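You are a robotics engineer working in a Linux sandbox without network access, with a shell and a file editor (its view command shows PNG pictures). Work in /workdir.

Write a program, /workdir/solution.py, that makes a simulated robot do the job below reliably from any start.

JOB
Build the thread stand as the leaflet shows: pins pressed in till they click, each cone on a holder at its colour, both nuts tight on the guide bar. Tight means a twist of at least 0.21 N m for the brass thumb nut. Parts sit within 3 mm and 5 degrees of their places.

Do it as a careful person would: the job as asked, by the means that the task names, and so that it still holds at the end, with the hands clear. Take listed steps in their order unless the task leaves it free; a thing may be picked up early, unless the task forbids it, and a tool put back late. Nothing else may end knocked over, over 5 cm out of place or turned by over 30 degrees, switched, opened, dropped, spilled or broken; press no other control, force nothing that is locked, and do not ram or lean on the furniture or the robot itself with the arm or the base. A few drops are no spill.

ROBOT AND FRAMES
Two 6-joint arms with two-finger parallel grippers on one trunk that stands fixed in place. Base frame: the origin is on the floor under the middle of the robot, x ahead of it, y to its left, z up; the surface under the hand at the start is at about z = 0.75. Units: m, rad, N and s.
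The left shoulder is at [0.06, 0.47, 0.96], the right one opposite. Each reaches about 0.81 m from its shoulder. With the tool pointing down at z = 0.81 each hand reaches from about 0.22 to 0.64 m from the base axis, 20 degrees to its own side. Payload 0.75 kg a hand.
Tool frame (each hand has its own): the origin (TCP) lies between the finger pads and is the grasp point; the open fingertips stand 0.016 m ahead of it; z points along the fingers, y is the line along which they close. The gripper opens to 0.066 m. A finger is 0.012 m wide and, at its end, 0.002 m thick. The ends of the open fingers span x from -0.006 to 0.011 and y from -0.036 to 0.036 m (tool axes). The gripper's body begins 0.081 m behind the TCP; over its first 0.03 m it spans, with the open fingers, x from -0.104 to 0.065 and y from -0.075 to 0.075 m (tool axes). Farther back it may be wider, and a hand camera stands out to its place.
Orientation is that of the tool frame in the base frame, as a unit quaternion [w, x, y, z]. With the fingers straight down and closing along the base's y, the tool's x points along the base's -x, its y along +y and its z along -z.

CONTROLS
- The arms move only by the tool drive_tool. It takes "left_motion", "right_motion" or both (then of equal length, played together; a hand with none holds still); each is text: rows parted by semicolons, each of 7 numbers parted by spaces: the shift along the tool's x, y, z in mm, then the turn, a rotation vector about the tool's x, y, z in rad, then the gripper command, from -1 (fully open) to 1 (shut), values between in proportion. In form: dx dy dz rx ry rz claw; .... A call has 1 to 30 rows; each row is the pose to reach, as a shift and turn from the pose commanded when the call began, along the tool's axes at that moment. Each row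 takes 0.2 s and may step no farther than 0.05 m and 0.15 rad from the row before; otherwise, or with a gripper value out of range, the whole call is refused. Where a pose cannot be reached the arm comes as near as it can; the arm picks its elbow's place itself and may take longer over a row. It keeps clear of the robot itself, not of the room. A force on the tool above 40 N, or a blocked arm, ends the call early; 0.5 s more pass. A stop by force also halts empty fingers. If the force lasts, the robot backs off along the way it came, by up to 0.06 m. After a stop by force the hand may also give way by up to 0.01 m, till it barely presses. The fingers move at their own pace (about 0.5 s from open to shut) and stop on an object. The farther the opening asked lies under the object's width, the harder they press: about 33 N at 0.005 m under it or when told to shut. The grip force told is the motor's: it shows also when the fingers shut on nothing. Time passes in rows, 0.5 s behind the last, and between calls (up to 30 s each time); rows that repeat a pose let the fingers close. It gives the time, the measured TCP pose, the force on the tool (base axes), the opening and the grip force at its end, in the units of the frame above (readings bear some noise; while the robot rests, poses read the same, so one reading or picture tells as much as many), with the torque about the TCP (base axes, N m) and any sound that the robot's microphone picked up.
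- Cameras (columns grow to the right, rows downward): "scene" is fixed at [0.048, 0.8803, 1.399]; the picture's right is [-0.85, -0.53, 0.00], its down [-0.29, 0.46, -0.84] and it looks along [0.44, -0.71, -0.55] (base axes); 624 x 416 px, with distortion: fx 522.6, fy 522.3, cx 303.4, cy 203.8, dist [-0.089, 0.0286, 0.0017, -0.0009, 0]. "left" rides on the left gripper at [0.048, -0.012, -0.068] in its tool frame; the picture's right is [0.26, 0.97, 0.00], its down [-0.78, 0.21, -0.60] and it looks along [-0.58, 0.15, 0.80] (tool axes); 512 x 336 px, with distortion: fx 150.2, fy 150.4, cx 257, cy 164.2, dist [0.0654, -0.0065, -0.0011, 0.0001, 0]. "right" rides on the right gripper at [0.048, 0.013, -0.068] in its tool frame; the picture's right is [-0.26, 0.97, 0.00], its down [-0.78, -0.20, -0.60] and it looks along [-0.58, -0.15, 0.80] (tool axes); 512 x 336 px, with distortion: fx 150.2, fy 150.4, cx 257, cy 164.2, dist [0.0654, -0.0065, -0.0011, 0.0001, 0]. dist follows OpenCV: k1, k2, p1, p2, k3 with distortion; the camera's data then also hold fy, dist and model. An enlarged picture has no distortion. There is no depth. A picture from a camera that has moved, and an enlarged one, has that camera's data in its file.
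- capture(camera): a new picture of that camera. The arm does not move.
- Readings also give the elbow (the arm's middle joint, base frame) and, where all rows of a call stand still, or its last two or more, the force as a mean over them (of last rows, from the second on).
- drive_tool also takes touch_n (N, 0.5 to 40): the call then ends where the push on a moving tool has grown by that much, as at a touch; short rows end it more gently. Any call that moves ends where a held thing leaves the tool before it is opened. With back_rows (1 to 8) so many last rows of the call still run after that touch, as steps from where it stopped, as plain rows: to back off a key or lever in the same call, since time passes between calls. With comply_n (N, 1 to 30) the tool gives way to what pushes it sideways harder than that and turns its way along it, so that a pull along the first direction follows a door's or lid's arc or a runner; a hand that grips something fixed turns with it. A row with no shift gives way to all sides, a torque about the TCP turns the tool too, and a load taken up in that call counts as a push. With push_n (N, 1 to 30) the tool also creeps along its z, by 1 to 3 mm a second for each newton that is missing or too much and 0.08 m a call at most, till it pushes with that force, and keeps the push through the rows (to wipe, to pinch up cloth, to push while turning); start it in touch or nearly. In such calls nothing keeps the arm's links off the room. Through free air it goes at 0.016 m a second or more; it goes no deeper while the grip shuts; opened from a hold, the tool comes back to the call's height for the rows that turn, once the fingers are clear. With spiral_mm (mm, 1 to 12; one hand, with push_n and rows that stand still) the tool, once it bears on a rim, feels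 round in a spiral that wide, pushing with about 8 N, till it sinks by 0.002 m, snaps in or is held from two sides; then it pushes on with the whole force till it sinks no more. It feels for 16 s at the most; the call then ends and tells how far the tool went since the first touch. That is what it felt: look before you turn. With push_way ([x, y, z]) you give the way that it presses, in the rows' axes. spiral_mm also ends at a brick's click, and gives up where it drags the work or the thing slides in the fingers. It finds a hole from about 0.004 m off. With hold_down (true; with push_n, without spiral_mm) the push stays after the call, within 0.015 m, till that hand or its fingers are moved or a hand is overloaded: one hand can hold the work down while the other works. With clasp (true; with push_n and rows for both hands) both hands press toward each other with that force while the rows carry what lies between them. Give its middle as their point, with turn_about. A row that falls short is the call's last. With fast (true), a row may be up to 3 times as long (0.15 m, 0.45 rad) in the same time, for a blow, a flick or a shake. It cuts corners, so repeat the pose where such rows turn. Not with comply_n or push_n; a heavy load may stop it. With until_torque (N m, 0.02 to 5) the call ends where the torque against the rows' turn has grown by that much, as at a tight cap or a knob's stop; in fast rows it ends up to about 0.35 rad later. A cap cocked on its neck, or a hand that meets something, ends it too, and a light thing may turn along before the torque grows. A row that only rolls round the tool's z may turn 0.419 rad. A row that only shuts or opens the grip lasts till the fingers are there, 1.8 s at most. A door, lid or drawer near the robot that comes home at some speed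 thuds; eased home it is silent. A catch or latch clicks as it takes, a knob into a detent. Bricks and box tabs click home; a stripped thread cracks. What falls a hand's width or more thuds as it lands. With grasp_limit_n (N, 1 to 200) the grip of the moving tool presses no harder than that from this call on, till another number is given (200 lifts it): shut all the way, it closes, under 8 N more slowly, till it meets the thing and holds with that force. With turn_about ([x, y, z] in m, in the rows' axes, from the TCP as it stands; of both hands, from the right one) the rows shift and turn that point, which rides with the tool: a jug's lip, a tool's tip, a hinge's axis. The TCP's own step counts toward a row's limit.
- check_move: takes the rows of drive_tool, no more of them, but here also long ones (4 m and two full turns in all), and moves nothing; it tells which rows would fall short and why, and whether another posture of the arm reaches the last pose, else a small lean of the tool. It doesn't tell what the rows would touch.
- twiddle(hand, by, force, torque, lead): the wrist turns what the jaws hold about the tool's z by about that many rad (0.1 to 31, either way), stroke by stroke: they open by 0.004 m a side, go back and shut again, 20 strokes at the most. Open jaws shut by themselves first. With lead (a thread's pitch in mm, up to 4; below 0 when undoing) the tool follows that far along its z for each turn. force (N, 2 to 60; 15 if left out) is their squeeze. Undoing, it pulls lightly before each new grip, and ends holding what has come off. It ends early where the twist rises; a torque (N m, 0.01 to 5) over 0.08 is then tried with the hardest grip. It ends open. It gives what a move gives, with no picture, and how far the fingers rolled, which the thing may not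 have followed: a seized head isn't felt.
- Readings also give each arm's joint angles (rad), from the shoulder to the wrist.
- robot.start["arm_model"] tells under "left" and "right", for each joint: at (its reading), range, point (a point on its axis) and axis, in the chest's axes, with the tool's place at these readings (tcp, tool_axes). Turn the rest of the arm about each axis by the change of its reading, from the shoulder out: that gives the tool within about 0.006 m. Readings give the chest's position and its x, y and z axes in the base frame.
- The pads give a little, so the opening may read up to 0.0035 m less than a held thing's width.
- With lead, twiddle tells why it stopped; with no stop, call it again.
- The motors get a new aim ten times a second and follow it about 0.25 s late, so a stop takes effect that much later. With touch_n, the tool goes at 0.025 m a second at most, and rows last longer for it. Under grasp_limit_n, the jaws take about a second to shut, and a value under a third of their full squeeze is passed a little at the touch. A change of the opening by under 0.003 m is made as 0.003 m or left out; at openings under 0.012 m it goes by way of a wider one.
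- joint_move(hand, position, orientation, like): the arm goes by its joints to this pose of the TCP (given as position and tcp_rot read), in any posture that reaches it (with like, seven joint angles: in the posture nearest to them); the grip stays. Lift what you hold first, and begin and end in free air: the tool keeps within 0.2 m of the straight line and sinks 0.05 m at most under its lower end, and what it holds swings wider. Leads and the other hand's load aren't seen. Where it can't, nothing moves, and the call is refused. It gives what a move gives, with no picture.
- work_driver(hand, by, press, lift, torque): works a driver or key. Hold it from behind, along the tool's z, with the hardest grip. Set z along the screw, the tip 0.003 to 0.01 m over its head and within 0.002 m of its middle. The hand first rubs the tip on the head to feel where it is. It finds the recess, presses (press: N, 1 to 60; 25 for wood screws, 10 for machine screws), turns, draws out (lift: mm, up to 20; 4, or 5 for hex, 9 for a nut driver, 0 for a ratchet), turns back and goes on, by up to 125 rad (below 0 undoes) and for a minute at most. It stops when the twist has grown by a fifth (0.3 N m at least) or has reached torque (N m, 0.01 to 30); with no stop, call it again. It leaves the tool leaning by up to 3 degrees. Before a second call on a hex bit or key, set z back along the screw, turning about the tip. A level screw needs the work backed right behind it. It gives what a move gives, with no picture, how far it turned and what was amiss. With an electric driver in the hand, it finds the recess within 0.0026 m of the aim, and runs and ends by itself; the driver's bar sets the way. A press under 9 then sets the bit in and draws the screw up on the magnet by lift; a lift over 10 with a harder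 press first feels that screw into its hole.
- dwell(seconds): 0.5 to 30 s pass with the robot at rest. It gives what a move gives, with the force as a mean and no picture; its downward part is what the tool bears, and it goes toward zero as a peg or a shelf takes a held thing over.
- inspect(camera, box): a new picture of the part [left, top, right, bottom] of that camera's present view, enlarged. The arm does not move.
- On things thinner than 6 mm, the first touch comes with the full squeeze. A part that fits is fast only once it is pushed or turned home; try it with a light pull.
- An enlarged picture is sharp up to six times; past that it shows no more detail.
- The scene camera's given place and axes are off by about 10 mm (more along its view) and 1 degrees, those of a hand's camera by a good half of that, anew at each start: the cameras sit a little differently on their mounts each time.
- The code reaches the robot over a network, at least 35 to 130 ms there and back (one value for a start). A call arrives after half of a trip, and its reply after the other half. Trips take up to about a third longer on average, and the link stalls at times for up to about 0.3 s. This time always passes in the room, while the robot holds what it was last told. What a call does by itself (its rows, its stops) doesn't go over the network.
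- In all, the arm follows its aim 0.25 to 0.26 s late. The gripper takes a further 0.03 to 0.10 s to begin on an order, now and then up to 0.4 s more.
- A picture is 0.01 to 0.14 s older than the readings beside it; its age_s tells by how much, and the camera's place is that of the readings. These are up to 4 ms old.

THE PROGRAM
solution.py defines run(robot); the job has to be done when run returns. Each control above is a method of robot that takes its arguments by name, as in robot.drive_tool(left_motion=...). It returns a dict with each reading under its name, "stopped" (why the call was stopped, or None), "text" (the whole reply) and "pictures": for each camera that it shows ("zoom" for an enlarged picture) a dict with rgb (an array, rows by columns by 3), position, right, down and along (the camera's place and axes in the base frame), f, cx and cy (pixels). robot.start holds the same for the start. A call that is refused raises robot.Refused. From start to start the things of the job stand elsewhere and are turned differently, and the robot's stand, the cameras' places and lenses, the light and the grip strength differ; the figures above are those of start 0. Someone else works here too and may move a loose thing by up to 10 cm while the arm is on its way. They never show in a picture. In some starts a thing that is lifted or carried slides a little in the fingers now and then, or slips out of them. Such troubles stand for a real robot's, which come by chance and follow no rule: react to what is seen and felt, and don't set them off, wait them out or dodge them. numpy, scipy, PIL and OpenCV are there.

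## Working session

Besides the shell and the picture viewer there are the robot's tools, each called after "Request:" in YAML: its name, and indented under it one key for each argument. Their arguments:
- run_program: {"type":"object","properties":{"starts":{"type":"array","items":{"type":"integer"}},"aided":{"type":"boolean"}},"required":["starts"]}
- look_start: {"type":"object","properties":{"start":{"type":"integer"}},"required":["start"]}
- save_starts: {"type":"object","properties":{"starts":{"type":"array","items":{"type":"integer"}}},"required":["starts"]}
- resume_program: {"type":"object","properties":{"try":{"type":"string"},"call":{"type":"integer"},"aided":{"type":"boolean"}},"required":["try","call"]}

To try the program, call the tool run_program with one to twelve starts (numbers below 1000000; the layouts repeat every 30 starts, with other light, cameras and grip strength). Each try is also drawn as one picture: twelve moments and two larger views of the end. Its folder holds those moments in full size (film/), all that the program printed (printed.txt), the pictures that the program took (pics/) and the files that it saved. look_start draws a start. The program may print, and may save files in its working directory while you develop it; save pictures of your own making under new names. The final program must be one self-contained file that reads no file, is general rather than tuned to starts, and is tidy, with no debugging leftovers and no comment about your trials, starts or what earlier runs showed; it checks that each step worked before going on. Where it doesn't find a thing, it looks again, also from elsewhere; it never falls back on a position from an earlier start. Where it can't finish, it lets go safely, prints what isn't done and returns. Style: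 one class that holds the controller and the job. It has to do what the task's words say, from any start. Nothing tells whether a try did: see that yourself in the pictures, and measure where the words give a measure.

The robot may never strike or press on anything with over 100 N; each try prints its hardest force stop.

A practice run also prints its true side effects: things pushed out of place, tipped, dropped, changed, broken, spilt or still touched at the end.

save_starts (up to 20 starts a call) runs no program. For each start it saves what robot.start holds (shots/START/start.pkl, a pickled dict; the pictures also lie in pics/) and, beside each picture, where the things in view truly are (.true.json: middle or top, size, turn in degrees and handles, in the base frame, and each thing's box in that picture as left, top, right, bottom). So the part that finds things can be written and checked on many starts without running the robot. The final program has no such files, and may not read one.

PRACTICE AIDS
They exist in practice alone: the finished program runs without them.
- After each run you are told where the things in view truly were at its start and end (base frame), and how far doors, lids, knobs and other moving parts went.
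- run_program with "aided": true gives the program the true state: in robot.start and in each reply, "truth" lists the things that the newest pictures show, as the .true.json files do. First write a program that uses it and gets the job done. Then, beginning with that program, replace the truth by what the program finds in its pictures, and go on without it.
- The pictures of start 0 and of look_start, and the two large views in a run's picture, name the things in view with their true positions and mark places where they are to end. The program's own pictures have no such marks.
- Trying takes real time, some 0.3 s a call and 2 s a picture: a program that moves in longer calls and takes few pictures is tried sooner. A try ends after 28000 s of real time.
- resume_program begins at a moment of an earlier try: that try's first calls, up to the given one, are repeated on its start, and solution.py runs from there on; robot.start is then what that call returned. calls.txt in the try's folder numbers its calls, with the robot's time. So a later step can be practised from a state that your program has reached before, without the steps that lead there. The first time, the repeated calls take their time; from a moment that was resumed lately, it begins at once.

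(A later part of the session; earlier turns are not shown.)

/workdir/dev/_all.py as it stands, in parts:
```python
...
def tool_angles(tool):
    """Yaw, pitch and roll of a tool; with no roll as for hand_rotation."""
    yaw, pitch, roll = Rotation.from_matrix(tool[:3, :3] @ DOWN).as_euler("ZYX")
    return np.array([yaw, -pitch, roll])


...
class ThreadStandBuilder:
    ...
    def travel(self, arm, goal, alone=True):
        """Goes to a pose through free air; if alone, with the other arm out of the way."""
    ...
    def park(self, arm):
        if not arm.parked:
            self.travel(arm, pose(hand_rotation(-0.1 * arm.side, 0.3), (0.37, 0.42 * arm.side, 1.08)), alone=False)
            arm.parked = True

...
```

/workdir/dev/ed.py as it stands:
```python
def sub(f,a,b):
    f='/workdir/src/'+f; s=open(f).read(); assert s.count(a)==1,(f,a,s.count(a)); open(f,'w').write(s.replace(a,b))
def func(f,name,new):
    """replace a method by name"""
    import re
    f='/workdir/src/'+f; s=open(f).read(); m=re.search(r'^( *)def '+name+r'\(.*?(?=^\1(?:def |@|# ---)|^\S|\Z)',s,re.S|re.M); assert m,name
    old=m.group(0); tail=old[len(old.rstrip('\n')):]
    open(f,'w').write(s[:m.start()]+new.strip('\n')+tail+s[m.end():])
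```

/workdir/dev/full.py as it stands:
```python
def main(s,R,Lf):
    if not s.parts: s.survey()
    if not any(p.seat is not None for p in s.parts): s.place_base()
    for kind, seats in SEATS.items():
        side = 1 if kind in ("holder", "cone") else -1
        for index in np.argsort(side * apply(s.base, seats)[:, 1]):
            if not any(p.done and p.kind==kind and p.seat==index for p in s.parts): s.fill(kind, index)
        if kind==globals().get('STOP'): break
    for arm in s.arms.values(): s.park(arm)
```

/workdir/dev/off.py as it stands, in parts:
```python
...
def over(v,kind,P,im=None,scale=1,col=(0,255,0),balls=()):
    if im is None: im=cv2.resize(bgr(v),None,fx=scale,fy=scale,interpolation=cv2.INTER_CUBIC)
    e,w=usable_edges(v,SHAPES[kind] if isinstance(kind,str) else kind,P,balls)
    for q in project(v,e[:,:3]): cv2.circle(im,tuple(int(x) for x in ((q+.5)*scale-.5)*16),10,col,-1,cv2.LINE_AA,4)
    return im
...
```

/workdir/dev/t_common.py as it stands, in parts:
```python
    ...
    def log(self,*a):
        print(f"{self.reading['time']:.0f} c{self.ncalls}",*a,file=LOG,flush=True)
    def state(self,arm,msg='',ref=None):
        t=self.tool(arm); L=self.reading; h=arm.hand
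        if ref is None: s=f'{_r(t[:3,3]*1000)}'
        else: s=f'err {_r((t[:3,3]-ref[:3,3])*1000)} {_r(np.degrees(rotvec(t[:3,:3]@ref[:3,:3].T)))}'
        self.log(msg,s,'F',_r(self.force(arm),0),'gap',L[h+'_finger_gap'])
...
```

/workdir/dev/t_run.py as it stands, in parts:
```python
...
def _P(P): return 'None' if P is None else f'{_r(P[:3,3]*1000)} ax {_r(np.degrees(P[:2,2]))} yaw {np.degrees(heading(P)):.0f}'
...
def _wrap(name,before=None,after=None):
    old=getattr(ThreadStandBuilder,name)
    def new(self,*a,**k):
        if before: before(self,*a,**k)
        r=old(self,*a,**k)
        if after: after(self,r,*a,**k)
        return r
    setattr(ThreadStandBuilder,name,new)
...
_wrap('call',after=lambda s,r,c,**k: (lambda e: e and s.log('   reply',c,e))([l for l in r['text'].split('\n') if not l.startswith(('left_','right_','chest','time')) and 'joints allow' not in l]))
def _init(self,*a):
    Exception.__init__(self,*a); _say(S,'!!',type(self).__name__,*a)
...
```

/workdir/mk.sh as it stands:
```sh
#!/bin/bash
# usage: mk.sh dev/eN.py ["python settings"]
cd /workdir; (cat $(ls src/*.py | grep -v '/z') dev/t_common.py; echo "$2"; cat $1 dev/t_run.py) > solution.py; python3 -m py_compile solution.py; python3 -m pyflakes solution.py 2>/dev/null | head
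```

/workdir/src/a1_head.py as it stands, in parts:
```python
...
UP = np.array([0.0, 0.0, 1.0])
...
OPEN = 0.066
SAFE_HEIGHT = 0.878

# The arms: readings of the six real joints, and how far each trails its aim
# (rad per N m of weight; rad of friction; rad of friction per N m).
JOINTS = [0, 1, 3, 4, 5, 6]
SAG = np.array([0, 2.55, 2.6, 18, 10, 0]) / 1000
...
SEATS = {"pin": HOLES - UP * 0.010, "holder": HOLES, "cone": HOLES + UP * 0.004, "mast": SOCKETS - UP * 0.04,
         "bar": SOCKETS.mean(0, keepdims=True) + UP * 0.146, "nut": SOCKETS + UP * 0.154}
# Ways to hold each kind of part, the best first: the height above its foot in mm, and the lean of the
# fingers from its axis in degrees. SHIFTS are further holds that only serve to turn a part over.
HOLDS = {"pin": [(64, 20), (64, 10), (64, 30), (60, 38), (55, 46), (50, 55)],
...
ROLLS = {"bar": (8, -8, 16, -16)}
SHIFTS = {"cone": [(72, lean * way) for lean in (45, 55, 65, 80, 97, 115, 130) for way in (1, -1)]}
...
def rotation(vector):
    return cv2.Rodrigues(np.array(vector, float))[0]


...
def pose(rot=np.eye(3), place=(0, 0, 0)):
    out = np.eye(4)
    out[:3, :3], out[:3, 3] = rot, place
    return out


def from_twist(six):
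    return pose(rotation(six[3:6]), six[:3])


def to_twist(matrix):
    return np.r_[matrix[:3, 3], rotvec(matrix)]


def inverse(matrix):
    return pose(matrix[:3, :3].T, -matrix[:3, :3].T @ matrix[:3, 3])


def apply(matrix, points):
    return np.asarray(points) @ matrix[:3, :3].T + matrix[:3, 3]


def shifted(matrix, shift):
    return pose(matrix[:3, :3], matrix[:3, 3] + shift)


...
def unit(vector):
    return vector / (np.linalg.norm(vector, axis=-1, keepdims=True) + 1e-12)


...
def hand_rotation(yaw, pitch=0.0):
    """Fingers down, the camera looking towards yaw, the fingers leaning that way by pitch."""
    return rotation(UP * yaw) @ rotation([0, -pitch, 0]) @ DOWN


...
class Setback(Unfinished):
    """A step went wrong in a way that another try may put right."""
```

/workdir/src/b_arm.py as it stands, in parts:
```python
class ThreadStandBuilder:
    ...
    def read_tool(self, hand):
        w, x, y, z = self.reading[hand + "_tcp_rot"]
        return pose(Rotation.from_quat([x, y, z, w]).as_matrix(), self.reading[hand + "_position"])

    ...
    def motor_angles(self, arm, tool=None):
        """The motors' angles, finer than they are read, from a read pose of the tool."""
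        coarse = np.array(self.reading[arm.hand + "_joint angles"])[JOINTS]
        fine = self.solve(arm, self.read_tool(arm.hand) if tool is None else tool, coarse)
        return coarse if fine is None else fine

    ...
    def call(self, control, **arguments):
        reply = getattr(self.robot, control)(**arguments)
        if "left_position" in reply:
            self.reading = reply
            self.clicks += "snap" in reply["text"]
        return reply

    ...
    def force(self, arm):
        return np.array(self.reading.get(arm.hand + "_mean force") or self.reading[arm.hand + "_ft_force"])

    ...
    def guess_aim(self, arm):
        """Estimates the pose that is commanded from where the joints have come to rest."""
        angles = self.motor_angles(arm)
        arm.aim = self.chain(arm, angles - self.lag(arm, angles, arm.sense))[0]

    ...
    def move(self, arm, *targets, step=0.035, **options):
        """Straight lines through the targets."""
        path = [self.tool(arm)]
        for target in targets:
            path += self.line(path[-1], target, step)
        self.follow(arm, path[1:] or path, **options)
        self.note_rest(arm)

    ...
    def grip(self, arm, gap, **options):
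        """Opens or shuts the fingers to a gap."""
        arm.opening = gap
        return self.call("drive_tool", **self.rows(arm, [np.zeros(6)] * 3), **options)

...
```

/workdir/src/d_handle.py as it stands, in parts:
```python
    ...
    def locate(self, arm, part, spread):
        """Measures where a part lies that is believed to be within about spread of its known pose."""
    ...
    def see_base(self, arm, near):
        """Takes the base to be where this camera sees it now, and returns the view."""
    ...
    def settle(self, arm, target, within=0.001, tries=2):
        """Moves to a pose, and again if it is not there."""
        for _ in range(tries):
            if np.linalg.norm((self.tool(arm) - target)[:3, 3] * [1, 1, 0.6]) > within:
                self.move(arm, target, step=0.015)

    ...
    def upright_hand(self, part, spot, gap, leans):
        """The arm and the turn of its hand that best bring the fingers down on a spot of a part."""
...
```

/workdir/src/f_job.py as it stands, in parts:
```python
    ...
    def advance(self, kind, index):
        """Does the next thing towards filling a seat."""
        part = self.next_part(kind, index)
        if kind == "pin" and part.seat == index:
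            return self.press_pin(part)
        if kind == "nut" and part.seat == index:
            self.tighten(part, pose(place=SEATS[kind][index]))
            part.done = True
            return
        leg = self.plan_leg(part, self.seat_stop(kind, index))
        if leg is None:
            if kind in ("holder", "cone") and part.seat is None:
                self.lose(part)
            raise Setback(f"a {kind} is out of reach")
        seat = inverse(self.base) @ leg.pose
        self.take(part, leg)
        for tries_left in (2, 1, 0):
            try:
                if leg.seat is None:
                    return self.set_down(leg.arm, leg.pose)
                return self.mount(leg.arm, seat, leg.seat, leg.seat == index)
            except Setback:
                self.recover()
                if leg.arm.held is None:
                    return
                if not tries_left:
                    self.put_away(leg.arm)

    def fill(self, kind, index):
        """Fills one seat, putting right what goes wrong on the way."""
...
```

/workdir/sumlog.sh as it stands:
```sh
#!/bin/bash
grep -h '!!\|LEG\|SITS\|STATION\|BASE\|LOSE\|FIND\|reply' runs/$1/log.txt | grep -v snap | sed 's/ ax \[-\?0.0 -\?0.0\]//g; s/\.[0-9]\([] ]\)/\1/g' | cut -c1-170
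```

```bash
cd /workdir && cat src/a3_space.py src/a4_maps.py src/d0_survey.py
```

```text
# -------------------------------------------------------------------- room to move in

def column(radius, low, high, top_radius=None):
    """Balls (x, y, z, radius) that fill a column about the z axis, from mm."""
    top_radius = radius if top_radius is None else top_radius
    count = int(np.ceil((high - low) / radius)) + 1
    z, size = np.linspace(low, high, count), np.linspace(radius, top_radius, count)
    return np.c_[0 * z, 0 * z, z, size] / 1000


def moved_balls(matrix, balls):
    return np.c_[apply(matrix, balls[:, :3]), balls[:, 3]]


BALLS = {
    "pin": column(6.5, 6, 75),
    "holder": np.vstack([column(19, 19, 27), np.c_[ring_edge((0, 0, 0.004), 0.026, 16)[:, :3], np.full(16, 0.004)]]),
    "cone": np.vstack([column(27, 24, 90, 18), np.c_[ring_edge((0, 0, 0.008), 0.02, 10)[:, :3], np.full(10, 0.008)]]),
    "mast": np.vstack([column(9.5, 9, 180), column(4, 190, 203)]),
    "bar": np.array([[x, y, 0.004, 0.007] for x in np.linspace(-0.144, 0.144, 25) for y in (-0.006, 0.006)]),
    "nut": np.array([[0, 0, 0.006, 0.012]]),
    "socket": column(18, 20, 42),
}


def gripper_boxes(gap):
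    """Boxes (low corner, high corner) that enclose the gripper, in the tool's frame."""
    boxes = [(-104, -75, -111, 65, 75, -81), (-104, -50, -215, 45, 50, -111), (30, -30, -100, 65, 30, -67)]
    for low, high, half, thick in ((2, 16, 8, 7), (-12, 2, 11, 13), (-32, -12, 16, 25), (-81, -32, 24, 40)):
        inner, outer = gap * 500, gap * 500 + thick
        boxes += [(-half, inner, low, half, outer, high), (-half, -outer, low, half, -inner, high)]
    return np.array(boxes).reshape(-1, 2, 3) / 1000


def box_distance(points, low, high):
    beyond = np.maximum(low - points, points - high)
    return np.linalg.norm(np.maximum(beyond, 0), axis=-1) + np.minimum(beyond.max(-1), 0)


def slab(place, low, high):
    """A block that stands on the table, from its corners in mm in the frame of place."""
    return SimpleNamespace(place=place, low=np.array([*low, -100]) / 1000, high=np.array(high) / 1000)


ROBOT_BODY = [slab(pose(), (-300, -600), (160, 600, 828)), slab(pose(), (-50, -570), (145, -370, 875)),
              slab(pose(), (-50, 370), (145, 570, 875))]


def slab_distance(slabs, points):
    distance = points[..., 2] - TABLE
    for block in slabs:
        distance = np.minimum(distance, box_distance(apply(inverse(block.place), points), block.low, block.high))
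    return distance


def tool_angles(tool):
    """Yaw, pitch and roll of a tool; with no roll as for hand_rotation."""
    yaw, pitch, roll = Rotation.from_matrix(tool[:3, :3] @ DOWN).as_euler("ZYX")
    return np.array([yaw, -pitch, roll])


def eased(count):
    """Shares of a way, one a row, that start and end gently."""
    t = np.arange(1, count + 1) / count
    return t - 0.7 * np.sin(2 * np.pi * t) / (2 * np.pi)


def grasp_poses(kind):
    """The tool's poses on a part, by hold and by turn about its axis, and what each hold costs.

    The turns come once more for each of the kind's ROLLS.
    """
    holds = np.array(HOLDS[kind] + SHIFTS.get(kind, []), float)
    spins = np.arange(KINDS[kind].spins) * 2 * np.pi / KINDS[kind].spins
    tips = pose(place=(0, 0, 0.009))
    rolls = [tips @ pose(rotation([np.radians(roll), 0, 0])) @ inverse(tips) for roll in (0, *ROLLS.get(kind, ()))]
    poses = [[pose(hand_rotation(spin, np.radians(lean)), UP * height / 1000) @ roll for roll in rolls for spin in spins]
             for height, lean in holds]
    return np.array(poses), np.minimum(np.abs(holds[:, 1] - holds[0, 1]) / 26, 1.7) ** 2


GRASPS = {kind: grasp_poses(kind) for kind in KINDS}


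def in_the_way(eyes, points, balls):
    """Which of the lines from eyes to points a ball stands in."""
    sight, depth = unit(points - eyes), np.linalg.norm(points - eyes, axis=-1)
    towards = balls[:, :3] - eyes[..., None, :]
    along = (sight[..., None, :] * towards).sum(-1)
    miss = (towards ** 2).sum(-1) - along ** 2
    return ((miss < balls[:, 3] ** 2) & (along > 0) & (along < depth[..., None] - balls[:, 3])).any(-1)


def spots_on(places, points):
    """Where points of the base lie on the table, for each of its places (x, y, yaw)."""
    spots = (places[:, :1] + 1j * places[:, 1:2]) + np.exp(1j * places[:, 2:]) * (points[:, 0] + 1j * points[:, 1])
    return np.stack([spots.real, spots.imag], -1)


# -------------------------------------------------------------------- colours, and the table from above

# Log ratios of red and of blue to green, against white.
TINTS = {"red": (1.05, 0.06), "yellow": (0.12, -0.95), "green": (-0.8, -0.45), "blue": (-0.44, 0.6),
         "cloth": (0.17, 0.56), "wood": (0.16, -0.27), "grey": (-0.02, 0.03)}
THREADS = ("red", "yellow", "green", "blue")

CELL = 0.004
GRID = np.stack(np.meshgrid(np.arange(0.1, 0.8, CELL), np.arange(-0.76, 0.76, CELL), indexing="ij"), -1)

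# What flat things look like from above: colour, weight, middle and half sizes of a patch in mm.
BASE_PATCHES = [("white", 4.5, 0, 0, 155, 67), ("white", -4, 0, 0, 171, 83)]
BASE_PATCHES += [(colour, 0.5, *mark[:2] * 1000, 20, 7) for colour, mark in zip(THREADS, MARKS)]
BOARD_PATCHES = [("wood", 5.2, -1, 57, 154, 80), ("wood", -5, -1, 57, 170, 96), ("grey", 0.5, 0, 0, 150, 12)]
LEAFLET_PATCHES = [("white", 1, 30, 0, 30, 210), ("grey", 0.8, 30, 0, 30, 210), ("cloth", -1, 30, 0, 30, 210),
                   ("white", -1, -12, 0, 12, 210), ("cloth", 0.5, -12, 0, 12, 210), ("cloth", 0.4, 15, -235, 15, 20)]

# Where the parts on the right-hand board are delivered, in mm in the board's frame.
DELIVERED = {"pin": [(x, 106, 10) for x in (-131, -86, -41, 4)], "mast": [(65, 106, 8), (129, 106, 8)],
             "bar": [(0, 0, 18)], "nut": [(-45, 53, 8), (15, 53, 8)]}

# The tilts from upright, in degrees, at which a part may rest.
RESTS = {"cone": (0, 96.7, 53), "holder": (0, 110, 180), "nut": (0, 90, 180), "pin": (90,), "mast": (0, 90)}


def tint(rgb):
    level = np.log(rgb + 6)
    return level[..., [0, 2]] - level[..., [1]]


def colour_mask(view, name):
    """The pixels of a view that have one of the TINTS, or are white."""
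    if not hasattr(view, "colours"):
        smooth = cv2.GaussianBlur(view.rgb, (0, 0), 0.8)
        apart = cdist((tint(smooth) - tint(view.white)).reshape(-1, 2), list(TINTS.values()))
        names = np.array([*TINTS, "white"])
        nearest = apart.argmin(1).reshape(smooth.shape[:2])
        nearest[(names[nearest] == "grey") & (smooth.mean(2) > 0.68 * view.white.mean())] = len(TINTS)
        view.colours = {name: (nearest == k).astype(np.float32) for k, name in enumerate(names)}
    return view.colours[name]


def colour_at(views, name, points):
    """For each view and point: how far the point shows a colour, nan where it is not seen."""
    flat, shares = points.reshape(-1, 3), []
    for view in views:
        seen, share = unhidden(view, flat, ()), np.full(len(flat), np.nan)
        share[seen] = ndimage.map_coordinates(colour_mask(view, name), project(view, flat[seen])[:, ::-1].T, order=1)
        shares.append(share.reshape(points.shape[:-1]))
    return np.array(shares)


def seen_mean(shares, axis=0, unseen=0.0):
    count = np.isfinite(shares).sum(axis)
    return np.where(count > 0, np.nansum(shares, axis) / np.maximum(count, 1), unseen)


def level_grid(z):
    return np.dstack([GRID, np.full(GRID.shape[:2], z)])


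def match_flat(views, patches, z, yaws):
    """Where a flat thing at the level z matches the views best: the score, and its pose on the table."""
    maps = {name: seen_mean(colour_at(views, name, level_grid(z))).astype(np.float32)
            for name in {patch[0] for patch in patches}}
    half = max(int((np.hypot(abs(x) + dx, abs(y) + dy)) / 1000 / CELL) for _, _, x, y, dx, dy in patches) + 1
    window = (np.indices((2 * half + 1,) * 2).transpose(1, 2, 0) - half) * CELL * 1000
    best = -np.inf, None
    for yaw in yaws:
        local, kernels = window @ rotation(UP * yaw)[:2, :2], dict.fromkeys(maps, 0)
        for name, weight, *box in patches:
            cover = np.clip((box[2:] - np.abs(local - box[:2])) / (CELL * 1000) + 0.5, 0, 1).prod(2)
            kernels[name] = kernels[name] + weight * cover / cover.sum()
        score = sum(cv2.filter2D(maps[name], -1, kernels[name].astype(np.float32), borderType=cv2.BORDER_CONSTANT)
                    for name in maps)
        if score.max() > best[0]:
            best = score.max(), flat_pose(*GRID.reshape(-1, 2)[score.argmax()], yaw)
    return best


def resting(kind, tilt, yaw, middle=(0, 0), level=TABLE):
    """The pose of a part on a level, with its top tilted towards yaw and its middle over a point."""
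    shape, rot = SHAPES[kind], rotation(UP * yaw) @ rotation([0, np.radians(tilt), 0])
    return pose(rot, [*(middle - rot[:2, 2] * shape.height / 2), level - (shape.grid @ rot[2]).min()])


def middle_of(kind, place):
    return apply(place, UP * SHAPES[kind].height / 2)


def outline_scores(views, kind, colour, middles, axes):
    """How well a colour fills the outline of a part, and no more, for each of its middles and axes."""
    shape = SHAPES[kind]
    z = np.linspace(0.15, 0.85, 4) * shape.height
    radius, spine = np.interp(z, shape.z, shape.half_x)[:, None], axes[:, None] * (z - shape.height / 2)[:, None]
    total, weights = 0, 0.5
    for view in views:
        sight = middles - view.pose[:3, 3]
        side = unit(np.cross(axes, sight))[:, None]
        along, facing = np.cross(unit(sight), side[:, 0])[:, None], np.abs((unit(sight) * axes).sum(1))[:, None, None]
        ends = [[-1], [1]] * (axes[:, None] * shape.height / 2 + along * (facing * radius[[0, -1]] + 0.007))
        points = [spine + side * offset for offset in (0.65 * radius, -0.65 * radius, radius + 0.007, -radius - 0.007)]
        shares = colour_at([view], colour, middles[:, None] + np.hstack([*points, ends]))[0]
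        weight = np.isfinite(shares).mean(1) ** 4 * (0.35 / np.linalg.norm(sight, axis=1)) ** 2
        total = total + weight * (seen_mean(shares[:, :8], 1) - seen_mean(shares[:, 8:], 1))
        weights = weights + weight
    return total / weights


def search_part(views, kind, colour, zone):
    """Scores and poses at which a part may rest within a zone of the GRID, the best first."""
    middles, places = [], []
    for tilt in RESTS[kind]:
        turns = [resting(kind, tilt, yaw, level=TABLE + 0.004) for yaw in np.arange(16 if tilt % 180 else 1) * np.pi / 8]
        spots = level_grid(middle_of(kind, turns[0])[2])[zone & (np.indices(zone.shape).sum(0) % 2 == 0)]
        shares = seen_mean(colour_at(views, colour, spots))
        for spot in spots[np.argsort(-shares)[:min((shares > 0.4).sum(), 2000 if len(turns) == 1 else 250)]]:
            middles += [spot] * len(turns)
            places += [shifted(turn, spot * [1, 1, 0]) for turn in turns]
    if not places:
        return []
    scores = outline_scores(views, kind, colour, np.array(middles), np.array(places)[:, :3, 2])
    return [(scores[k], places[k]) for k in np.argsort(-scores) if scores[k] > 0.2]


def settled(kind, place):
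    """A fitted pose without the turns that the part's shape or its rest on a level leaves no room for."""
    axis = place[:3, 2]
    if tilt_of(place) < 0.05:
        return flat_pose(*place[:2, 3], heading(place) if KINDS[kind].spins < 24 else 0, place[2, 3])
    if KINDS[kind].spins < 24:
        return place
    return pose(rotation(UP * np.arctan2(axis[1], axis[0])) @ rotation([0, tilt_of(place), 0]), place[:3, 3])

    # ---------------------------------------------------------------- finding the base, and calibrating on it

    def set_base(self, place):
        """Takes the base, with all that sits on it, to be at a place."""
        for part in self.parts:
            if part.seat is not None:
                part.pose = place @ inverse(self.base) @ part.pose
        self.base = place

    def sight_base(self, view, moved=False):
        """Looks for the base in a view, and fits the arms' errors to all the views that showed it."""
        yaws = np.radians(np.arange(0, 360, 6))
        if self.base is not None and not moved:
            yaws = heading(self.base) + np.radians(np.arange(-9, 10, 3))
        score, guess = match_flat([view], BASE_PATCHES, TABLE + PLATE[2], yaws)
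        balls = self.balls(["base"])
        fit = fit_base(view, guess, guess, (0.006, 0.006, 0.012, 0.05, 0.05, 0.05), (8, 6, 4, 3, 2, 2), balls)
        if score < 1.0 or fit.count < 80 or fit.share < 0.65:
            return False
        if self.base is None or moved or np.linalg.norm((guess - self.stations[-1])[:2, 3]) > 0.06:
            self.stations.append(guess)
        self.sightings.append((view, fit, len(self.stations) - 1))
        plate = apply(fit.pose, box_edge((0, 0.005, PLATE[2]), (0.1, 0.035), (9, 3))[:, :3])
        plate = plate[unhidden(view, plate, balls)]
        if len(plate) > 18:
            view.arm.white = np.percentile(sample(view.rgb, project(view, plate)), 70, axis=0)
        self.calibrate()
        return True

    def calibrate(self):
        """Fits the joints' offsets, the cameras' mounts and the places where the base has stood."""
        arms = list(self.arms.values())
        spread = np.tile([0.02, 0.02, 0.02, 0.05, 0.05, 0.05, 0.005, 0.005, 0.005, 0.008, 0.008, 0.008], 2)

        def misses(x):
            errors, stations = dict(zip(HANDS, x[:24].reshape(2, 2, 6))), x[24:].reshape(-1, 3)
            found = [x[:24] / spread]
            for view, fit, station in self.sightings:
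                camera = self.camera(view.arm, view.angles, *errors[view.arm.hand])
                pixels = project(view, apply(flat_pose(*stations[station]), fit.points), camera)
                found.append(0.3 * ((pixels - fit.pixels) * fit.normals).sum(1))
            return np.concatenate(found)

        start = [np.r_[arm.offsets, arm.mount] for arm in arms] + [[*at[:2, 3], heading(at)] for at in self.stations]
        fit = least_squares(misses, np.concatenate(start), x_scale=0.001, loss="soft_l1", f_scale=2, max_nfev=12)
        for arm, errors in zip(arms, fit.x[:24].reshape(2, 2, 6)):
            arm.offsets, arm.mount = errors
        self.stations = [flat_pose(*row) for row in fit.x[24:].reshape(-1, 3)]
        self.set_base(self.stations[-1])

    def look_at(self, arm, spot, turn, pitch, z):
        """A view from the height z that shows a spot of the table clear of the fingers."""
        spot = np.array([*spot[:2], TABLE])
        towards = spot - arm.points[1]
        rot = hand_rotation(np.arctan2(towards[1], towards[0]) + turn * arm.side, pitch)
        sight, eye = rot @ [-0.15, 0, 1], rot @ arm.nominal_mount[:3, 3]
        tool = pose(rot, spot + sight * (z + eye[2] - spot[2]) / sight[2] - eye)
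        wrist = apply(tool, (0, 0, -HAND_LENGTH)) - arm.points[1]
        reach, limit = np.linalg.norm(wrist[:2]), np.sqrt(0.56 ** 2 - wrist[2] ** 2)
        tool = shifted(tool, unit(wrist * [1, 1, 0]) * (np.clip(reach, 0.2, limit) - reach))
        tool = shifted(tool, (max(0.26 - tool[0, 3], 0), 0, 0))
        while self.clearance(arm, tool[None], OPEN, self.balls())[0] < 0.025 and tool[2, 3] < 1.15:
            tool = self.raised(arm, tool, tool[2, 3] + 0.02)
        self.travel(arm, tool)
        return self.view(arm)

    def renewed(self, views):
        """The views with their poses and colours as now calibrated."""
        return [self.view_of(view.arm, view.picture, view.angles, view.gap) for view in views]

    def look_round(self):
        """Looks over the table with each camera from several sides, and calibrates on the base."""
        views, self.fixtures = [], [slab(pose(), (0, -800), (900, 800, 965))]
        outlooks = ((0.6, 0.3, 1.06), (-0.7, 0.5, 1.01), (-0.2, 0.1, 1.01), (1.3, 0.25, 1.01), (0.2, 0.65, 1.03),
                    (-1.2, 0.2, 1.03), (0.9, 0.55, 1.06), (0.0, 0.35, 1.1))
        for arm in self.arms.values():
            self.park(arm)
        for arm in self.arms.values():
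            views.append(self.view(arm))
            seen = 0
            for outlook in outlooks:
                if seen < 5:
                    views.append(self.look_at(arm, (0.45, 0) if self.base is None else self.base[:2, 3], *outlook))
                    seen += self.sight_base(views[-1])
            if seen < 3:
                raise Unfinished(f"the {arm.hand} camera does not show the base")
            for x, y, turn in ((0.33, 0.3, 1.9), (0.5, 0.36, 0.4), (0.32, 0.3, -0.8))[arm.hand == "right":]:
                views.append(self.look_at(arm, (x, y * arm.side), turn, 0.1, 1.04))
        self.fixtures = []
        return self.renewed(views)

    # ---------------------------------------------------------------- finding everything else

    def survey(self):
        """Finds the base, the bare table, the leaflet and all the parts."""
        views = self.look_round()
        cells = level_grid(TABLE)
        cloth = colour_at(views, "cloth", cells)
        self.free = (np.nan_to_num(cloth) > 0.7).sum(0) >= np.maximum(2, 0.35 * np.isfinite(cloth).sum(0))
        self.free = ndimage.binary_opening(self.free, iterations=2)
        from_base = box_distance(apply(inverse(self.base), cells), -PLATE, PLATE)
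        self.free |= ndimage.binary_closing(self.free | (from_base < 0.004), iterations=4) & (from_base < 0.04)
        hull = cv2.convexHull(np.argwhere(self.free)[:, ::-1].astype(np.int32))
        self.zone = cv2.fillConvexPoly(np.zeros(self.free.shape, np.uint8), hull, 1) > 0

        score, leaflet = match_flat(views, LEAFLET_PATCHES, TABLE, np.radians(np.arange(-30, 31, 2)))
        if score > 1.2:
            self.fixtures.append(slab(leaflet @ pose(rotation([0, np.pi / 6, 0])), (0, -215), (60, 215, 300)))
            behind = apply(inverse(leaflet), cells)
            self.zone &= (behind[..., 0] < 0.02) | (np.abs(behind[..., 1]) > 0.22)

        _, board = match_flat(views, BOARD_PATCHES, TABLE + 0.008, np.radians(np.arange(0, 360, 6)))
        score, board = match_flat(views, BOARD_PATCHES, TABLE + 0.008, heading(board) + np.radians(np.arange(-4, 5)))
        if score < 0.8:
            raise Unfinished("the board with the pins is not to be seen")
        self.fixtures += [slab(board, (-155, -23), (153, 137, 8)), slab(board, (-150, 92), (22, 121, 20)),
                          slab(board, (45, 91), (150, 121, 43))]
        for kind, spots in DELIVERED.items():
            for spot in spots:
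                self.add_part(kind, "yellow" if kind == "nut" else "grey", board @ pose(place=np.array(spot) / 1000))

        zone = self.zone & (slab_distance(self.slabs(), level_grid(TABLE + 0.007)) > 0)
        by_cones = np.zeros_like(zone)
        for colour in THREADS:
            found = self.find(views, "cone", colour, zone)
            self.add_part("cone", colour, found[0] if found else None)
            for place in found:
                by_cones |= np.linalg.norm(GRID - place[:2, 3], axis=2) < 0.27
        found = self.find(views, "holder", "grey", zone & by_cones, len(HOLES))
        for place in found + [None] * (len(HOLES) - len(found)):
            self.add_part("holder", "grey", place)
        self.find_lost()

    def add_part(self, kind, colour, place):
        self.parts.append(SimpleNamespace(kind=kind, colour=colour, pose=place, last_seen=None, seat=None, done=False))

    def find(self, views, kind, colour, zone, count=1):
        """The poses of up to count parts of a kind and colour that the views show in a zone."""
        shape, tried, fits = SHAPES[kind], [], []
        known = [middle_of(part.kind, part.pose) for part in self.parts if part.pose is not None]
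        for score, place in search_part(views, kind, colour, zone):
            middle = middle_of(kind, place)
            sure = [middle_of(kind, other) for _, share, other in fits if share > 0.8]
            if len(tried) == 4 + 4 * count or len(sure) == count:
                break
            if any(np.linalg.norm(middle - other) < 0.03 and axis @ place[:3, 2] > 0.75 for other, axis in tried):
                continue
            if any(np.linalg.norm(middle - other) < 0.025 for other in known + sure):
                continue
            tried.append((middle, place[:3, 2]))
            near = [view for view in views if unhidden(view, apply(place, BALLS[kind][:, :3]), ()).all()]
            near = sorted(near, key=lambda view: np.linalg.norm(view.pose[:3, 3] - middle))[:3]
            for tilt in (0.02, 0.12)[int(abs(place[2, 2]) < 0.9):]:
                fit = fit_shape(near, shape, place, pose(place=middle), (0.006, 0.006, 0.004, tilt, tilt, tilt))
                share = fit.share
                if 0.5 < share < 0.8:
                    share = np.mean([fit_shape([view], shape, fit.pose, pose(place=middle), [0.0015] * 3 + [0.01] * 3).share
                                     for view in near])
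                if share > (0.6 if kind == "cone" else 0.72):
                    fits.append((share + 0.3 * score - 0.5 * tilt, share, settled(kind, fit.pose)))
                if share > 0.8:
                    break
        found = []
        for _, _, place in sorted(fits, key=lambda fit: -fit[0]):
            if all(np.linalg.norm(middle_of(kind, place) - other) > 0.025 for other in known):
                found.append(place)
                known.append(middle_of(kind, place))
        return found[:count]

    def lose(self, part, near=None):
        part.last_seen = middle_of(part.kind, part.pose) if near is None else near
        part.pose, part.seat, part.done = None, None, False

    def find_lost(self):
        """Looks for each part whose place is not known, first round where it was, then over the whole table."""
        for part in self.parts:
            if part.pose is not None:
                continue
            spots = [(0.35, 0.3), (0.52, 0.5), (0.55, 0.2), (0.3, 0.52), (0.35, 0.0), (0.52, -0.1), (0.35, -0.35)]
            rounds = [(spot, self.zone) for spot in spots]
            if part.last_seen is not None:
                spot = part.last_seen[:2]
                rounds[:0] = [(spot, self.zone & (np.linalg.norm(GRID - spot, axis=2) < far)) for far in (0.14, 0.25)]
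            for k, (spot, zone) in enumerate(rounds):
                arm = self.arms[HANDS[int(spot[1] < 0)]]
                self.grip(arm, OPEN)
                views = [self.look_at(arm, spot, turn + 0.3 * (k % 3), 0.1, 0.98 + 0.03 * (k % 2)) for turn in (1.0, -1.0)]
                found = self.find(views, part.kind, part.colour, zone)
                if found:
                    part.pose = found[0]
                    break
            else:
                raise Unfinished(f"a {part.kind} is not to be found")

    def review(self, view):
        """Makes sure that the loose holders and cones that a view should show are still there."""
        for part in self.parts:
            if part.kind in ("holder", "cone") and part.seat is None and part.pose is not None and not self.is_held(part):
                spine = apply(part.pose, UP * SHAPES[part.kind].height * np.linspace(0.15, 0.75, 5)[:, None])
                if unhidden(view, spine, self.balls([part])).all() and np.linalg.norm(spine[2] - view.pose[:3, 3]) < 0.4:
                    if sum(colour_at([view], colour, spine).mean() for colour in (part.colour, "white")) < 0.3:
                        self.lose(part)
                        raise Setback(f"a {part.kind} has been moved")
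```

```bash
cd /workdir && cat dev/ed.py && cp -r src old/src_0200 && cd dev && python3 - <<'E'
from ed import *
func('b_arm.py','grip','''    def grip(self, arm, gap, force=200):
        """Opens or shuts the fingers to a gap, pressing no harder than force."""
        arm.opening = gap
        self.call("drive_tool", **self.rows(arm, [np.zeros(6)] * 3), grasp_limit_n=force)

    def wound(self, arm):
        """How far the last joint is turned about the tool's z."""
        return -arm.side * self.motor_angles(arm)[5]

    def roll(self, arm, turn, **options):
        """Turns the last joint alone. Returns whether the turn was stopped."""
        if arm.aim is None:
            self.guess_aim(arm)
        twists = np.linspace(np.zeros(6), [0, 0, 0, 0, 0, turn], int(abs(turn) / 0.4) + 2)[1:]
        reply = self.call("drive_tool", **self.rows(arm, twists), **options)
        arm.aim = self.read_tool(arm.hand) if reply["stopped"] else arm.aim @ from_twist(twists[-1])
        if "out of reach" in reply["text"]:
            arm.aim = None
            raise Setback("the hand cannot turn here")
        return bool(reply["stopped"])
''')
func('d_handle.py','tighten','''    def twist_tight(self, arm):
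        """Turns the gripped nut on in small steps. Returns whether the twist came to TIGHT."""
        self.grip(arm, 0)
        for step in range(14):
            self.roll(arm, 0.045)
            twist = self.reading[arm.hand + "_moment"][2]
            if twist > TIGHT or (step > 3 and twist < 0.07):
                break
        return twist > TIGHT

    def tighten(self, part):
        """Spins a nut down its stud with a light grip, stroke by stroke, and twists it tight."""
        seat, opening = SEATS["nut"][part.seat], 0.038
        arm, rot = self.upright_hand(part, apply(self.base, seat + UP * 0.025), opening, (0,))
        arm.opening, tight = opening, False
        self.travel(arm, pose(rot, part.pose[:3, 3] + UP * 0.055))
        self.see_base(arm, part.pose[:3, 3])
        self.locate(arm, part, 0.003)
        for _ in range(16):
            self.roll(arm, -2.7 - self.wound(arm))
            self.locate(arm, part, 0.002)
            above = apply(inverse(self.base), part.pose[:3, 3])[2] - seat[2]
            if tight:
                part.done = above < 0.0025
                break
            upright = hand_rotation(tool_angles(self.tool(arm))[0])
            self.settle(arm, pose(upright, part.pose[:3, 3] + UP * 0.0225), 0.0013)
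            self.grip(arm, 0, force=7)
            if self.roll(arm, 4.9, until_torque=0.06) or above < 0.0015:
                tight = self.twist_tight(arm)
            self.grip(arm, opening)
        self.move(arm, shifted(self.tool(arm), UP * 0.04))
        self.roll(arm, -self.wound(arm))
        if not part.done:
            raise Setback("a nut does not come tight on the bar")
''')
sub('f_job.py','''            self.tighten(part, pose(place=SEATS[kind][index]))
            part.done = True
            return
''','''            return self.tighten(part)
''')
sub('a1_head.py','SAFE_HEIGHT = 0.878\n','''SAFE_HEIGHT = 0.878

# The twist to be read at the wrist for a tight nut: 0.21 N m, and a margin for the joint's friction.
TIGHT = 0.32
''')
sub('a1_head.py','''fingers from its axis in degrees. SHIFTS are further holds that only serve to turn a part over.''','''fingers from its axis in degrees. ROLLS are sideways leans that a hold may have besides, and SHIFTS
# are further holds that only serve to turn a part over.''')
E
cd ..; cat > dev/e_chk.py <<'E'
def main(s,R,Lf):
    for arm in (R,Lf):
        s.guess_aim(arm)
        for y in (0.0,0.15,0.3):
            for x in (0.19,0.22,0.25):
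                tool=pose(hand_rotation(0),(x,y*arm.side,0.98))
                az=np.arctan2(*(tool[:3,3]-arm.points[1])[1::-1]); tool=pose(hand_rotation(az),tool[:3,3])
                def rows(seq):
                    out=[np.zeros(6)]
                    for T in seq:
                        row=to_twist(inverse(arm.aim)@T); o=np.r_[row[:3],row[3:]-2*np.pi*unit(row[3:])]
                        out.append(min(row,o,key=lambda t:np.linalg.norm(t[3:]-out[-1][3:])))
                    return out[1:]
                res=[]
                for sg in (1,-1):
                    t=s.robot.check_move(**s.rows(arm,rows([shifted(tool,UP*0.05)]+[tool@pose(rotation(UP*sg*a)) for a in np.arange(0,2.8,0.45)]),0.038))['text']
                    res.append(t[:200])
                s.log(arm.hand,x,y,res)
    for kind in ('nut',):
        for index in (0,1): s.fill(kind,index)
    for arm in s.arms.values(): s.park(arm)
E
./mk.sh dev/e_chk.py
```

```text
def sub(f,a,b):
    f='/workdir/src/'+f; s=open(f).read(); assert s.count(a)==1,(f,a,s.count(a)); open(f,'w').write(s.replace(a,b))
def func(f,name,new):
    """replace a method by name"""
    import re
    f='/workdir/src/'+f; s=open(f).read(); m=re.search(r'^( *)def '+name+r'\(.*?(?=^\1(?:def |@|# ---)|^\S|\Z)',s,re.S|re.M); assert m,name
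    old=m.group(0); tail=old[len(old.rstrip('\n')):]
    open(f,'w').write(s[:m.start()]+new.strip('\n')+tail+s[m.end():])
```

Request:
resume_program:
  try: "040_start48"
  call: 660

```text
start 48: the program ran to its end; ended at 1244 s after 204 calls; force stops 0; side effects: none; picture: runs/043_start48/film.png
truly, at the start (base frame, m): thread stand base middle [0.391, -0.046, 0.778], turned -89.0 degrees; cone holder middle [0.24, 0.175, 0.779], turned -90.0 degrees; red thread cone middle [0.347, 0.267, 0.811], turned -46.0 degrees; cone holder middle [0.32, 0.175, 0.779], turned -90.0 degrees; yellow thread cone middle [0.24, 0.265, 0.811], turned -90.0 degrees; cone holder middle [0.4, 0.175, 0.779], turned -90.0 degrees; green thread cone middle [0.516, 0.32, 0.807], turned 74.0 degrees; cone holder middle [0.517, 0.168, 0.779], turned -2.0 degrees; blue thread cone middle [0.244, 0.367, 0.803], turned 16.0 degrees; square mast middle [0.323, -0.5, 0.861], turned -96.0 degrees; square mast middle [0.316, -0.563, 0.861], turned -96.0 degrees; thread guide bar middle [0.224, -0.425, 0.772], turned -96.0 degrees; spool pin middle [0.343, -0.305, 0.8], turned -96.0 degrees; spool pin middle [0.339, -0.349, 0.8], turned -96.0 degrees; spool pin middle [0.334, -0.394, 0.8], turned -96.0 degrees; spool pin middle [0.329, -0.439, 0.8], turned -96.0 degrees
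truly, at the end (base frame, m): thread stand base middle [0.276, -0.071, 0.778], turned -88.0 degrees; cone holder middle [0.258, 0.036, 0.787], turned -3.0 degrees; red thread cone middle [0.258, 0.038, 0.823], turned -91.0 degrees; cone holder middle [0.267, -0.179, 0.787], turned -8.0 degrees; yellow thread cone middle [0.262, -0.035, 0.823], turned -115.0 degrees; cone holder middle [0.262, -0.035, 0.787], turned -162.0 degrees; green thread cone middle [0.264, -0.107, 0.823], turned -45.0 degrees; cone holder middle [0.264, -0.107, 0.787], turned -35.0 degrees; blue thread cone middle [0.266, -0.178, 0.823], turned 80.0 degrees; square mast middle [0.317, 0.066, 0.869], turned 92.0 degrees; square mast middle [0.328, -0.204, 0.869], turned -88.0 degrees; thread guide bar middle [0.322, -0.068, 0.956], turned -88.0 degrees; brass thumb nut middle [0.317, 0.066, 0.968], turned -128.0 degrees; brass thumb nut middle [0.328, -0.204, 0.968], turned -32.0 degrees; mast board middle [0.28, -0.431, 0.768], turned -96.0 degrees; thread cone board middle [0.36, 0.22, 0.754], turned -90.0 degrees
resume ('040_start48', 660)
done [4, 4, 4, 2, 1, 2] wall 764 cpu 5 sim 1243.7
```

```bash
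cd /workdir && head -18 runs/043_start48/log.txt | cut -c1-330; grep -c . runs/043_start48/log.txt; grep '!!\|reply\|ADV\|nut \[' runs/043_start48/log.txt | cut -c1-130; grep -c drive runs/043_start48/calls.txt
```

```text
960 c662 right 0.19 0.0 ['every row is in reach', 'every row is in reach']
960 c664 right 0.22 0.0 ['every row is in reach', 'every row is in reach']
960 c666 right 0.25 0.0 ['every row is in reach', 'every row is in reach']
960 c668 right 0.19 0.15 ['every row is in reach', 'every row is in reach']
960 c670 right 0.22 0.15 ['every row is in reach', 'every row is in reach']
960 c672 right 0.25 0.15 ['every row is in reach', 'every row is in reach']
960 c674 right 0.19 0.3 ['every row is in reach', 'every row is in reach']
960 c676 right 0.22 0.3 ['every row is in reach', 'every row is in reach']
960 c678 right 0.25 0.3 ['every row is in reach', 'every row is in reach']
960 c680 left 0.19 0.0 ['every row is in reach', 'every row is in reach']
960 c682 left 0.22 0.0 ['left hand would fall short: row 1, 2, 3, 4, 5, 6, 7, 8 (row 1: the arm would meet the other arm; short by 0.096 m and 0.244 rad; no clear posture reaches the last pose from here; it does with the tool', 'left hand would fall short: row 1, 2, 3, 4, 5, 6, 7, 8 (row 1: the arm would meet the other arm; shor
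960 c684 left 0.25 0.0 ['left hand would fall short: row 1, 2, 3, 4, 5, 6, 7, 8 (row 1: the arm would meet the other arm; short by 0.123 m and 0.314 rad; no clear posture reaches the last pose from here; it does with the tool', 'left hand would fall short: row 1, 2, 3, 4, 5, 6, 7, 8 (row 1: the arm would meet the other arm; shor
960 c686 left 0.19 0.15 ['every row is in reach', 'every row is in reach']
960 c688 left 0.22 0.15 ['every row is in reach', 'every row is in reach']
960 c690 left 0.25 0.15 ['every row is in reach', 'every row is in reach']
960 c692 left 0.19 0.3 ['every row is in reach', 'every row is in reach']
960 c694 left 0.22 0.3 ['every row is in reach', 'every row is in reach']
960 c696 left 0.25 0.3 ['every row is in reach', 'every row is in reach']
130
960 c696 ADVANCE nut 0
972 c700       #269 nut [314.8 66.4 965.5] ax [-0.1 -0.3] yaw -133 sh 0.87 n 162 st 0.5 mv [-0.9 0.3 -0.6]
975 c702       #270 nut [315.0 68.2 965.6] ax [-0.4 0.6] yaw -133 sh 0.84 n 159 st 2.0 mv [0.2 1.9 0.1]
989 c709       #271 nut [314.5 68.3 964.6] ax [-0.4 0.8] yaw -134 sh 0.85 n 160 st 0.9 mv [-0.5 0.1 -1.0]
1001 c716       #272 nut [314.0 69.6 964.0] ax [-0.2 0.8] yaw -134 sh 0.83 n 158 st 0.9 mv [-0.6 1.3 -0.6]
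1014 c723       #273 nut [314.6 69.1 963.3] ax [-0.3 1.1] yaw -135 sh 0.87 n 164 st 0.8 mv [0.7 -0.5 -0.8]
1028 c730       #274 nut [314.5 69.0 962.6] ax [-0.4 1.2] yaw -135 sh 0.86 n 162 st 0.5 mv [-0.1 -0.1 -0.7]
1039 c736       #275 nut [315.0 67.5 962.2] ax [-0.3 1.1] yaw -135 sh 0.88 n 153 st 0.9 mv [0.5 -1.5 -0.4]
1052 c743       #276 nut [314.6 68.5 961.1] ax [-0.4 1.0] yaw -135 sh 0.88 n 165 st 0.8 mv [-0.4 1.0 -1.1]
1069 c755       #277 nut [315.0 68.1 960.4] ax [-0.4 0.9] yaw -136 sh 0.89 n 168 st 0.7 mv [0.4 -0.4 -0.7]
1078 c759    reply drive_tool ['stopped in row 13 (left hand): the torque grew by the amount asked; the commanded pose is now the 
1091 c771       #278 nut [314.8 68.0 959.6] ax [-0.4 0.8] yaw -136 sh 0.86 n 161 st 0.6 mv [-0.2 -0.2 -0.8]
1094 c773 ADVANCE nut 1
1094 c774  LEG nut [271.1 -436.5 758.0] ax [0.0 0.0] yaw -96 cost 5.6 right grasp 21 [9 -0 0] to 1 [325.5 -203.7 958.9] ax [-0.0 -
1100 c778       #279 nut [276.4 -441.3 758.2] ax [0.2 -0.2] yaw -96 sh 0.91 n 165 st 1.5 mv [5.2 -4.8 0.2]
1102 c780       #280 nut [276.3 -441.6 758.0] ax [0.2 -0.3] yaw -96 sh 0.84 n 157 st 0.2 mv [-0.1 -0.3 -0.2]
1108 c786       #281 nut [277.7 -441.4 789.1] ax [0.1 0.2] yaw -95 sh 0.85 n 109 st 0.7 mv [0.4 -0.4 -0.1]
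1114 c789       #283 nut [325.9 -204.6 1004.0] ax [0.5 -0.1] yaw -11 sh 0.91 n 117 st 1.2 mv [0.2 -1.3 -0.4]
1119 c793       #285 nut [326.7 -203.6 966.3] ax [-0.1 0.4] yaw -13 sh 0.91 n 115 st 0.7 mv [-0.4 -0.1 0.4]
1123 c796 ADVANCE nut 1
1124 c799       #287 nut [326.3 -203.8 965.9] ax [-0.0 0.3] yaw -13 sh 0.89 n 167 st 0.7 mv [-1.2 1.4 0.1]
1126 c801       #288 nut [325.8 -205.2 966.3] ax [-0.5 0.1] yaw -12 sh 0.86 n 163 st 1.2 mv [-0.6 -1.4 0.4]
1139 c807       #289 nut [326.3 -205.9 965.5] ax [-0.5 -0.0] yaw -12 sh 0.85 n 160 st 0.9 mv [0.6 -0.8 -0.8]
1153 c814       #290 nut [326.4 -205.6 965.0] ax [-0.7 -0.0] yaw -11 sh 0.93 n 153 st 0.9 mv [0.1 0.3 -0.5]
1166 c821       #291 nut [326.0 -205.6 964.1] ax [-0.7 -0.1] yaw -10 sh 0.87 n 165 st 1.1 mv [-0.4 0.0 -0.9]
1178 c826       #292 nut [326.3 -205.9 963.2] ax [-0.6 -0.2] yaw -9 sh 0.87 n 163 st 0.9 mv [0.3 -0.4 -0.9]
1191 c832       #293 nut [325.8 -205.6 962.6] ax [-0.6 -0.2] yaw -8 sh 0.86 n 163 st 0.5 mv [-0.5 0.3 -0.6]
1204 c838       #294 nut [326.2 -205.4 961.7] ax [-0.7 -0.1] yaw -8 sh 0.86 n 152 st 0.7 mv [0.4 0.2 -0.9]
1215 c844       #295 nut [326.2 -206.0 961.0] ax [-0.7 -0.0] yaw -8 sh 0.85 n 162 st 0.5 mv [-0.0 -0.6 -0.7]
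1237 c861       #296 nut [326.1 -205.6 960.2] ax [-0.7 -0.1] yaw -9 sh 0.90 n 160 st 0.7 mv [-0.1 0.4 -0.9]
511
```

View /workdir/runs/043_start48/film.png

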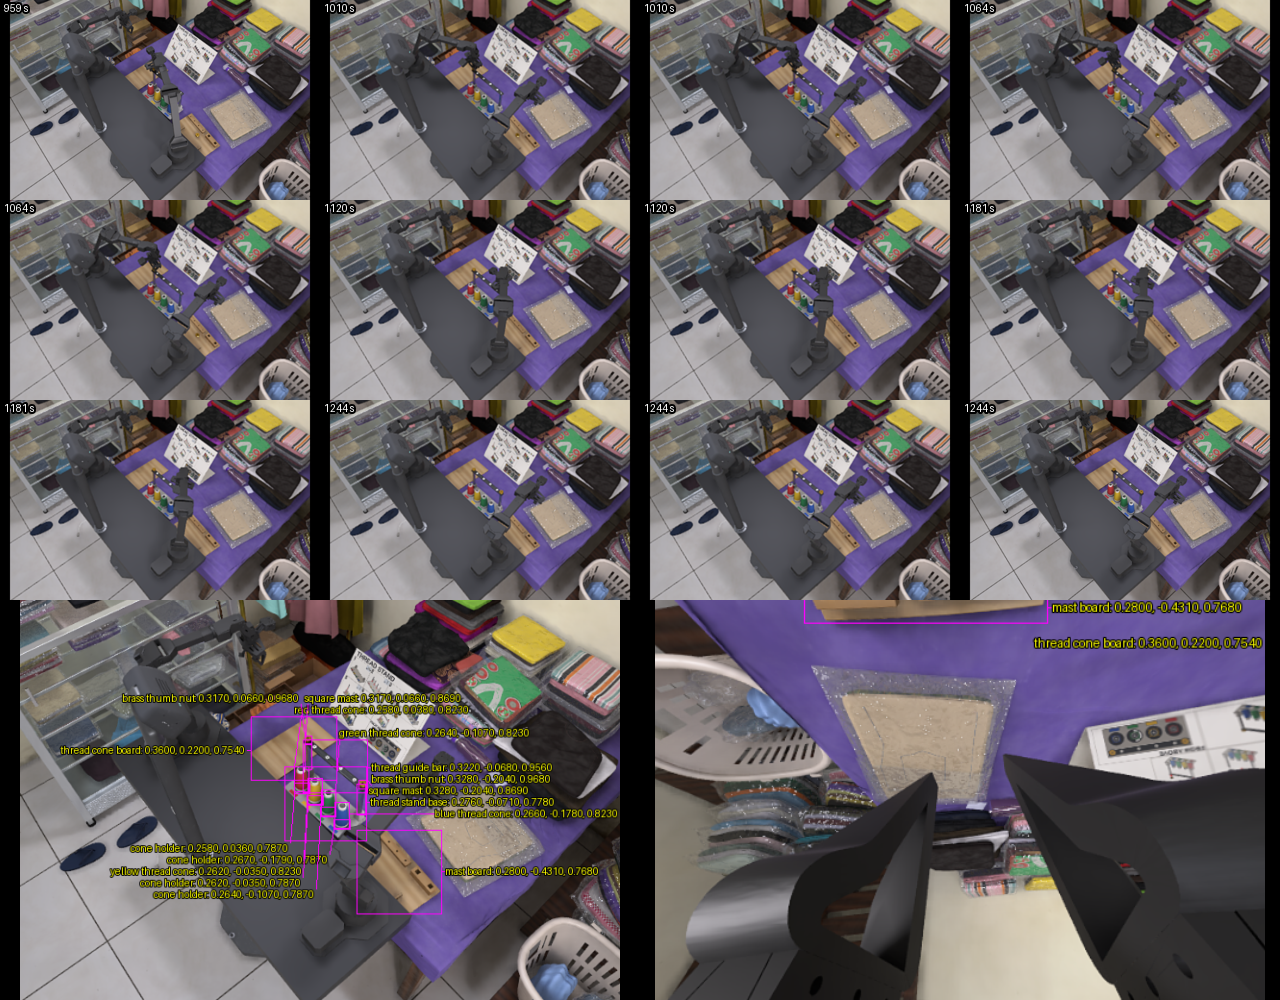

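```bash
cd /workdir && python3 - <<'E'
s=open('dev/t_run.py').read()
s=s.replace("def _init(self,*a):","""_wrap('twist_tight',after=lambda s,r,arm: s.log('  TIGHT',r,s.reading[arm.hand+'_moment'][2],f'{s.wound(arm):.2f}'))
_wrap('lose',before=lambda s,p,*a: s.log('  LOSE',p.kind,p.colour,p.seat,_P(p.pose)))
_wrap('feel_down',after=lambda s,r,arm,d: s.state(arm,'  FELT'))
def _init(self,*a):""")
open('dev/t_run.py','w').write(s)
E
sed -i "s/LOSE\\\\|FIND\\\\|reply/LOSE\\\\|FIND\\\\|TIGHT\\\\|reply/" sumlog.sh; cat sumlog.sh; ./mk.sh dev/full.py
```

```text
#!/bin/bash
grep -h '!!\|LEG\|SITS\|STATION\|BASE\|LOSE\|FIND\|TIGHT\|reply' runs/$1/log.txt | grep -v snap | sed 's/ ax \[-\?0.0 -\?0.0\]//g; s/\.[0-9]\([] ]\)/\1/g' | cut -c1-170
```

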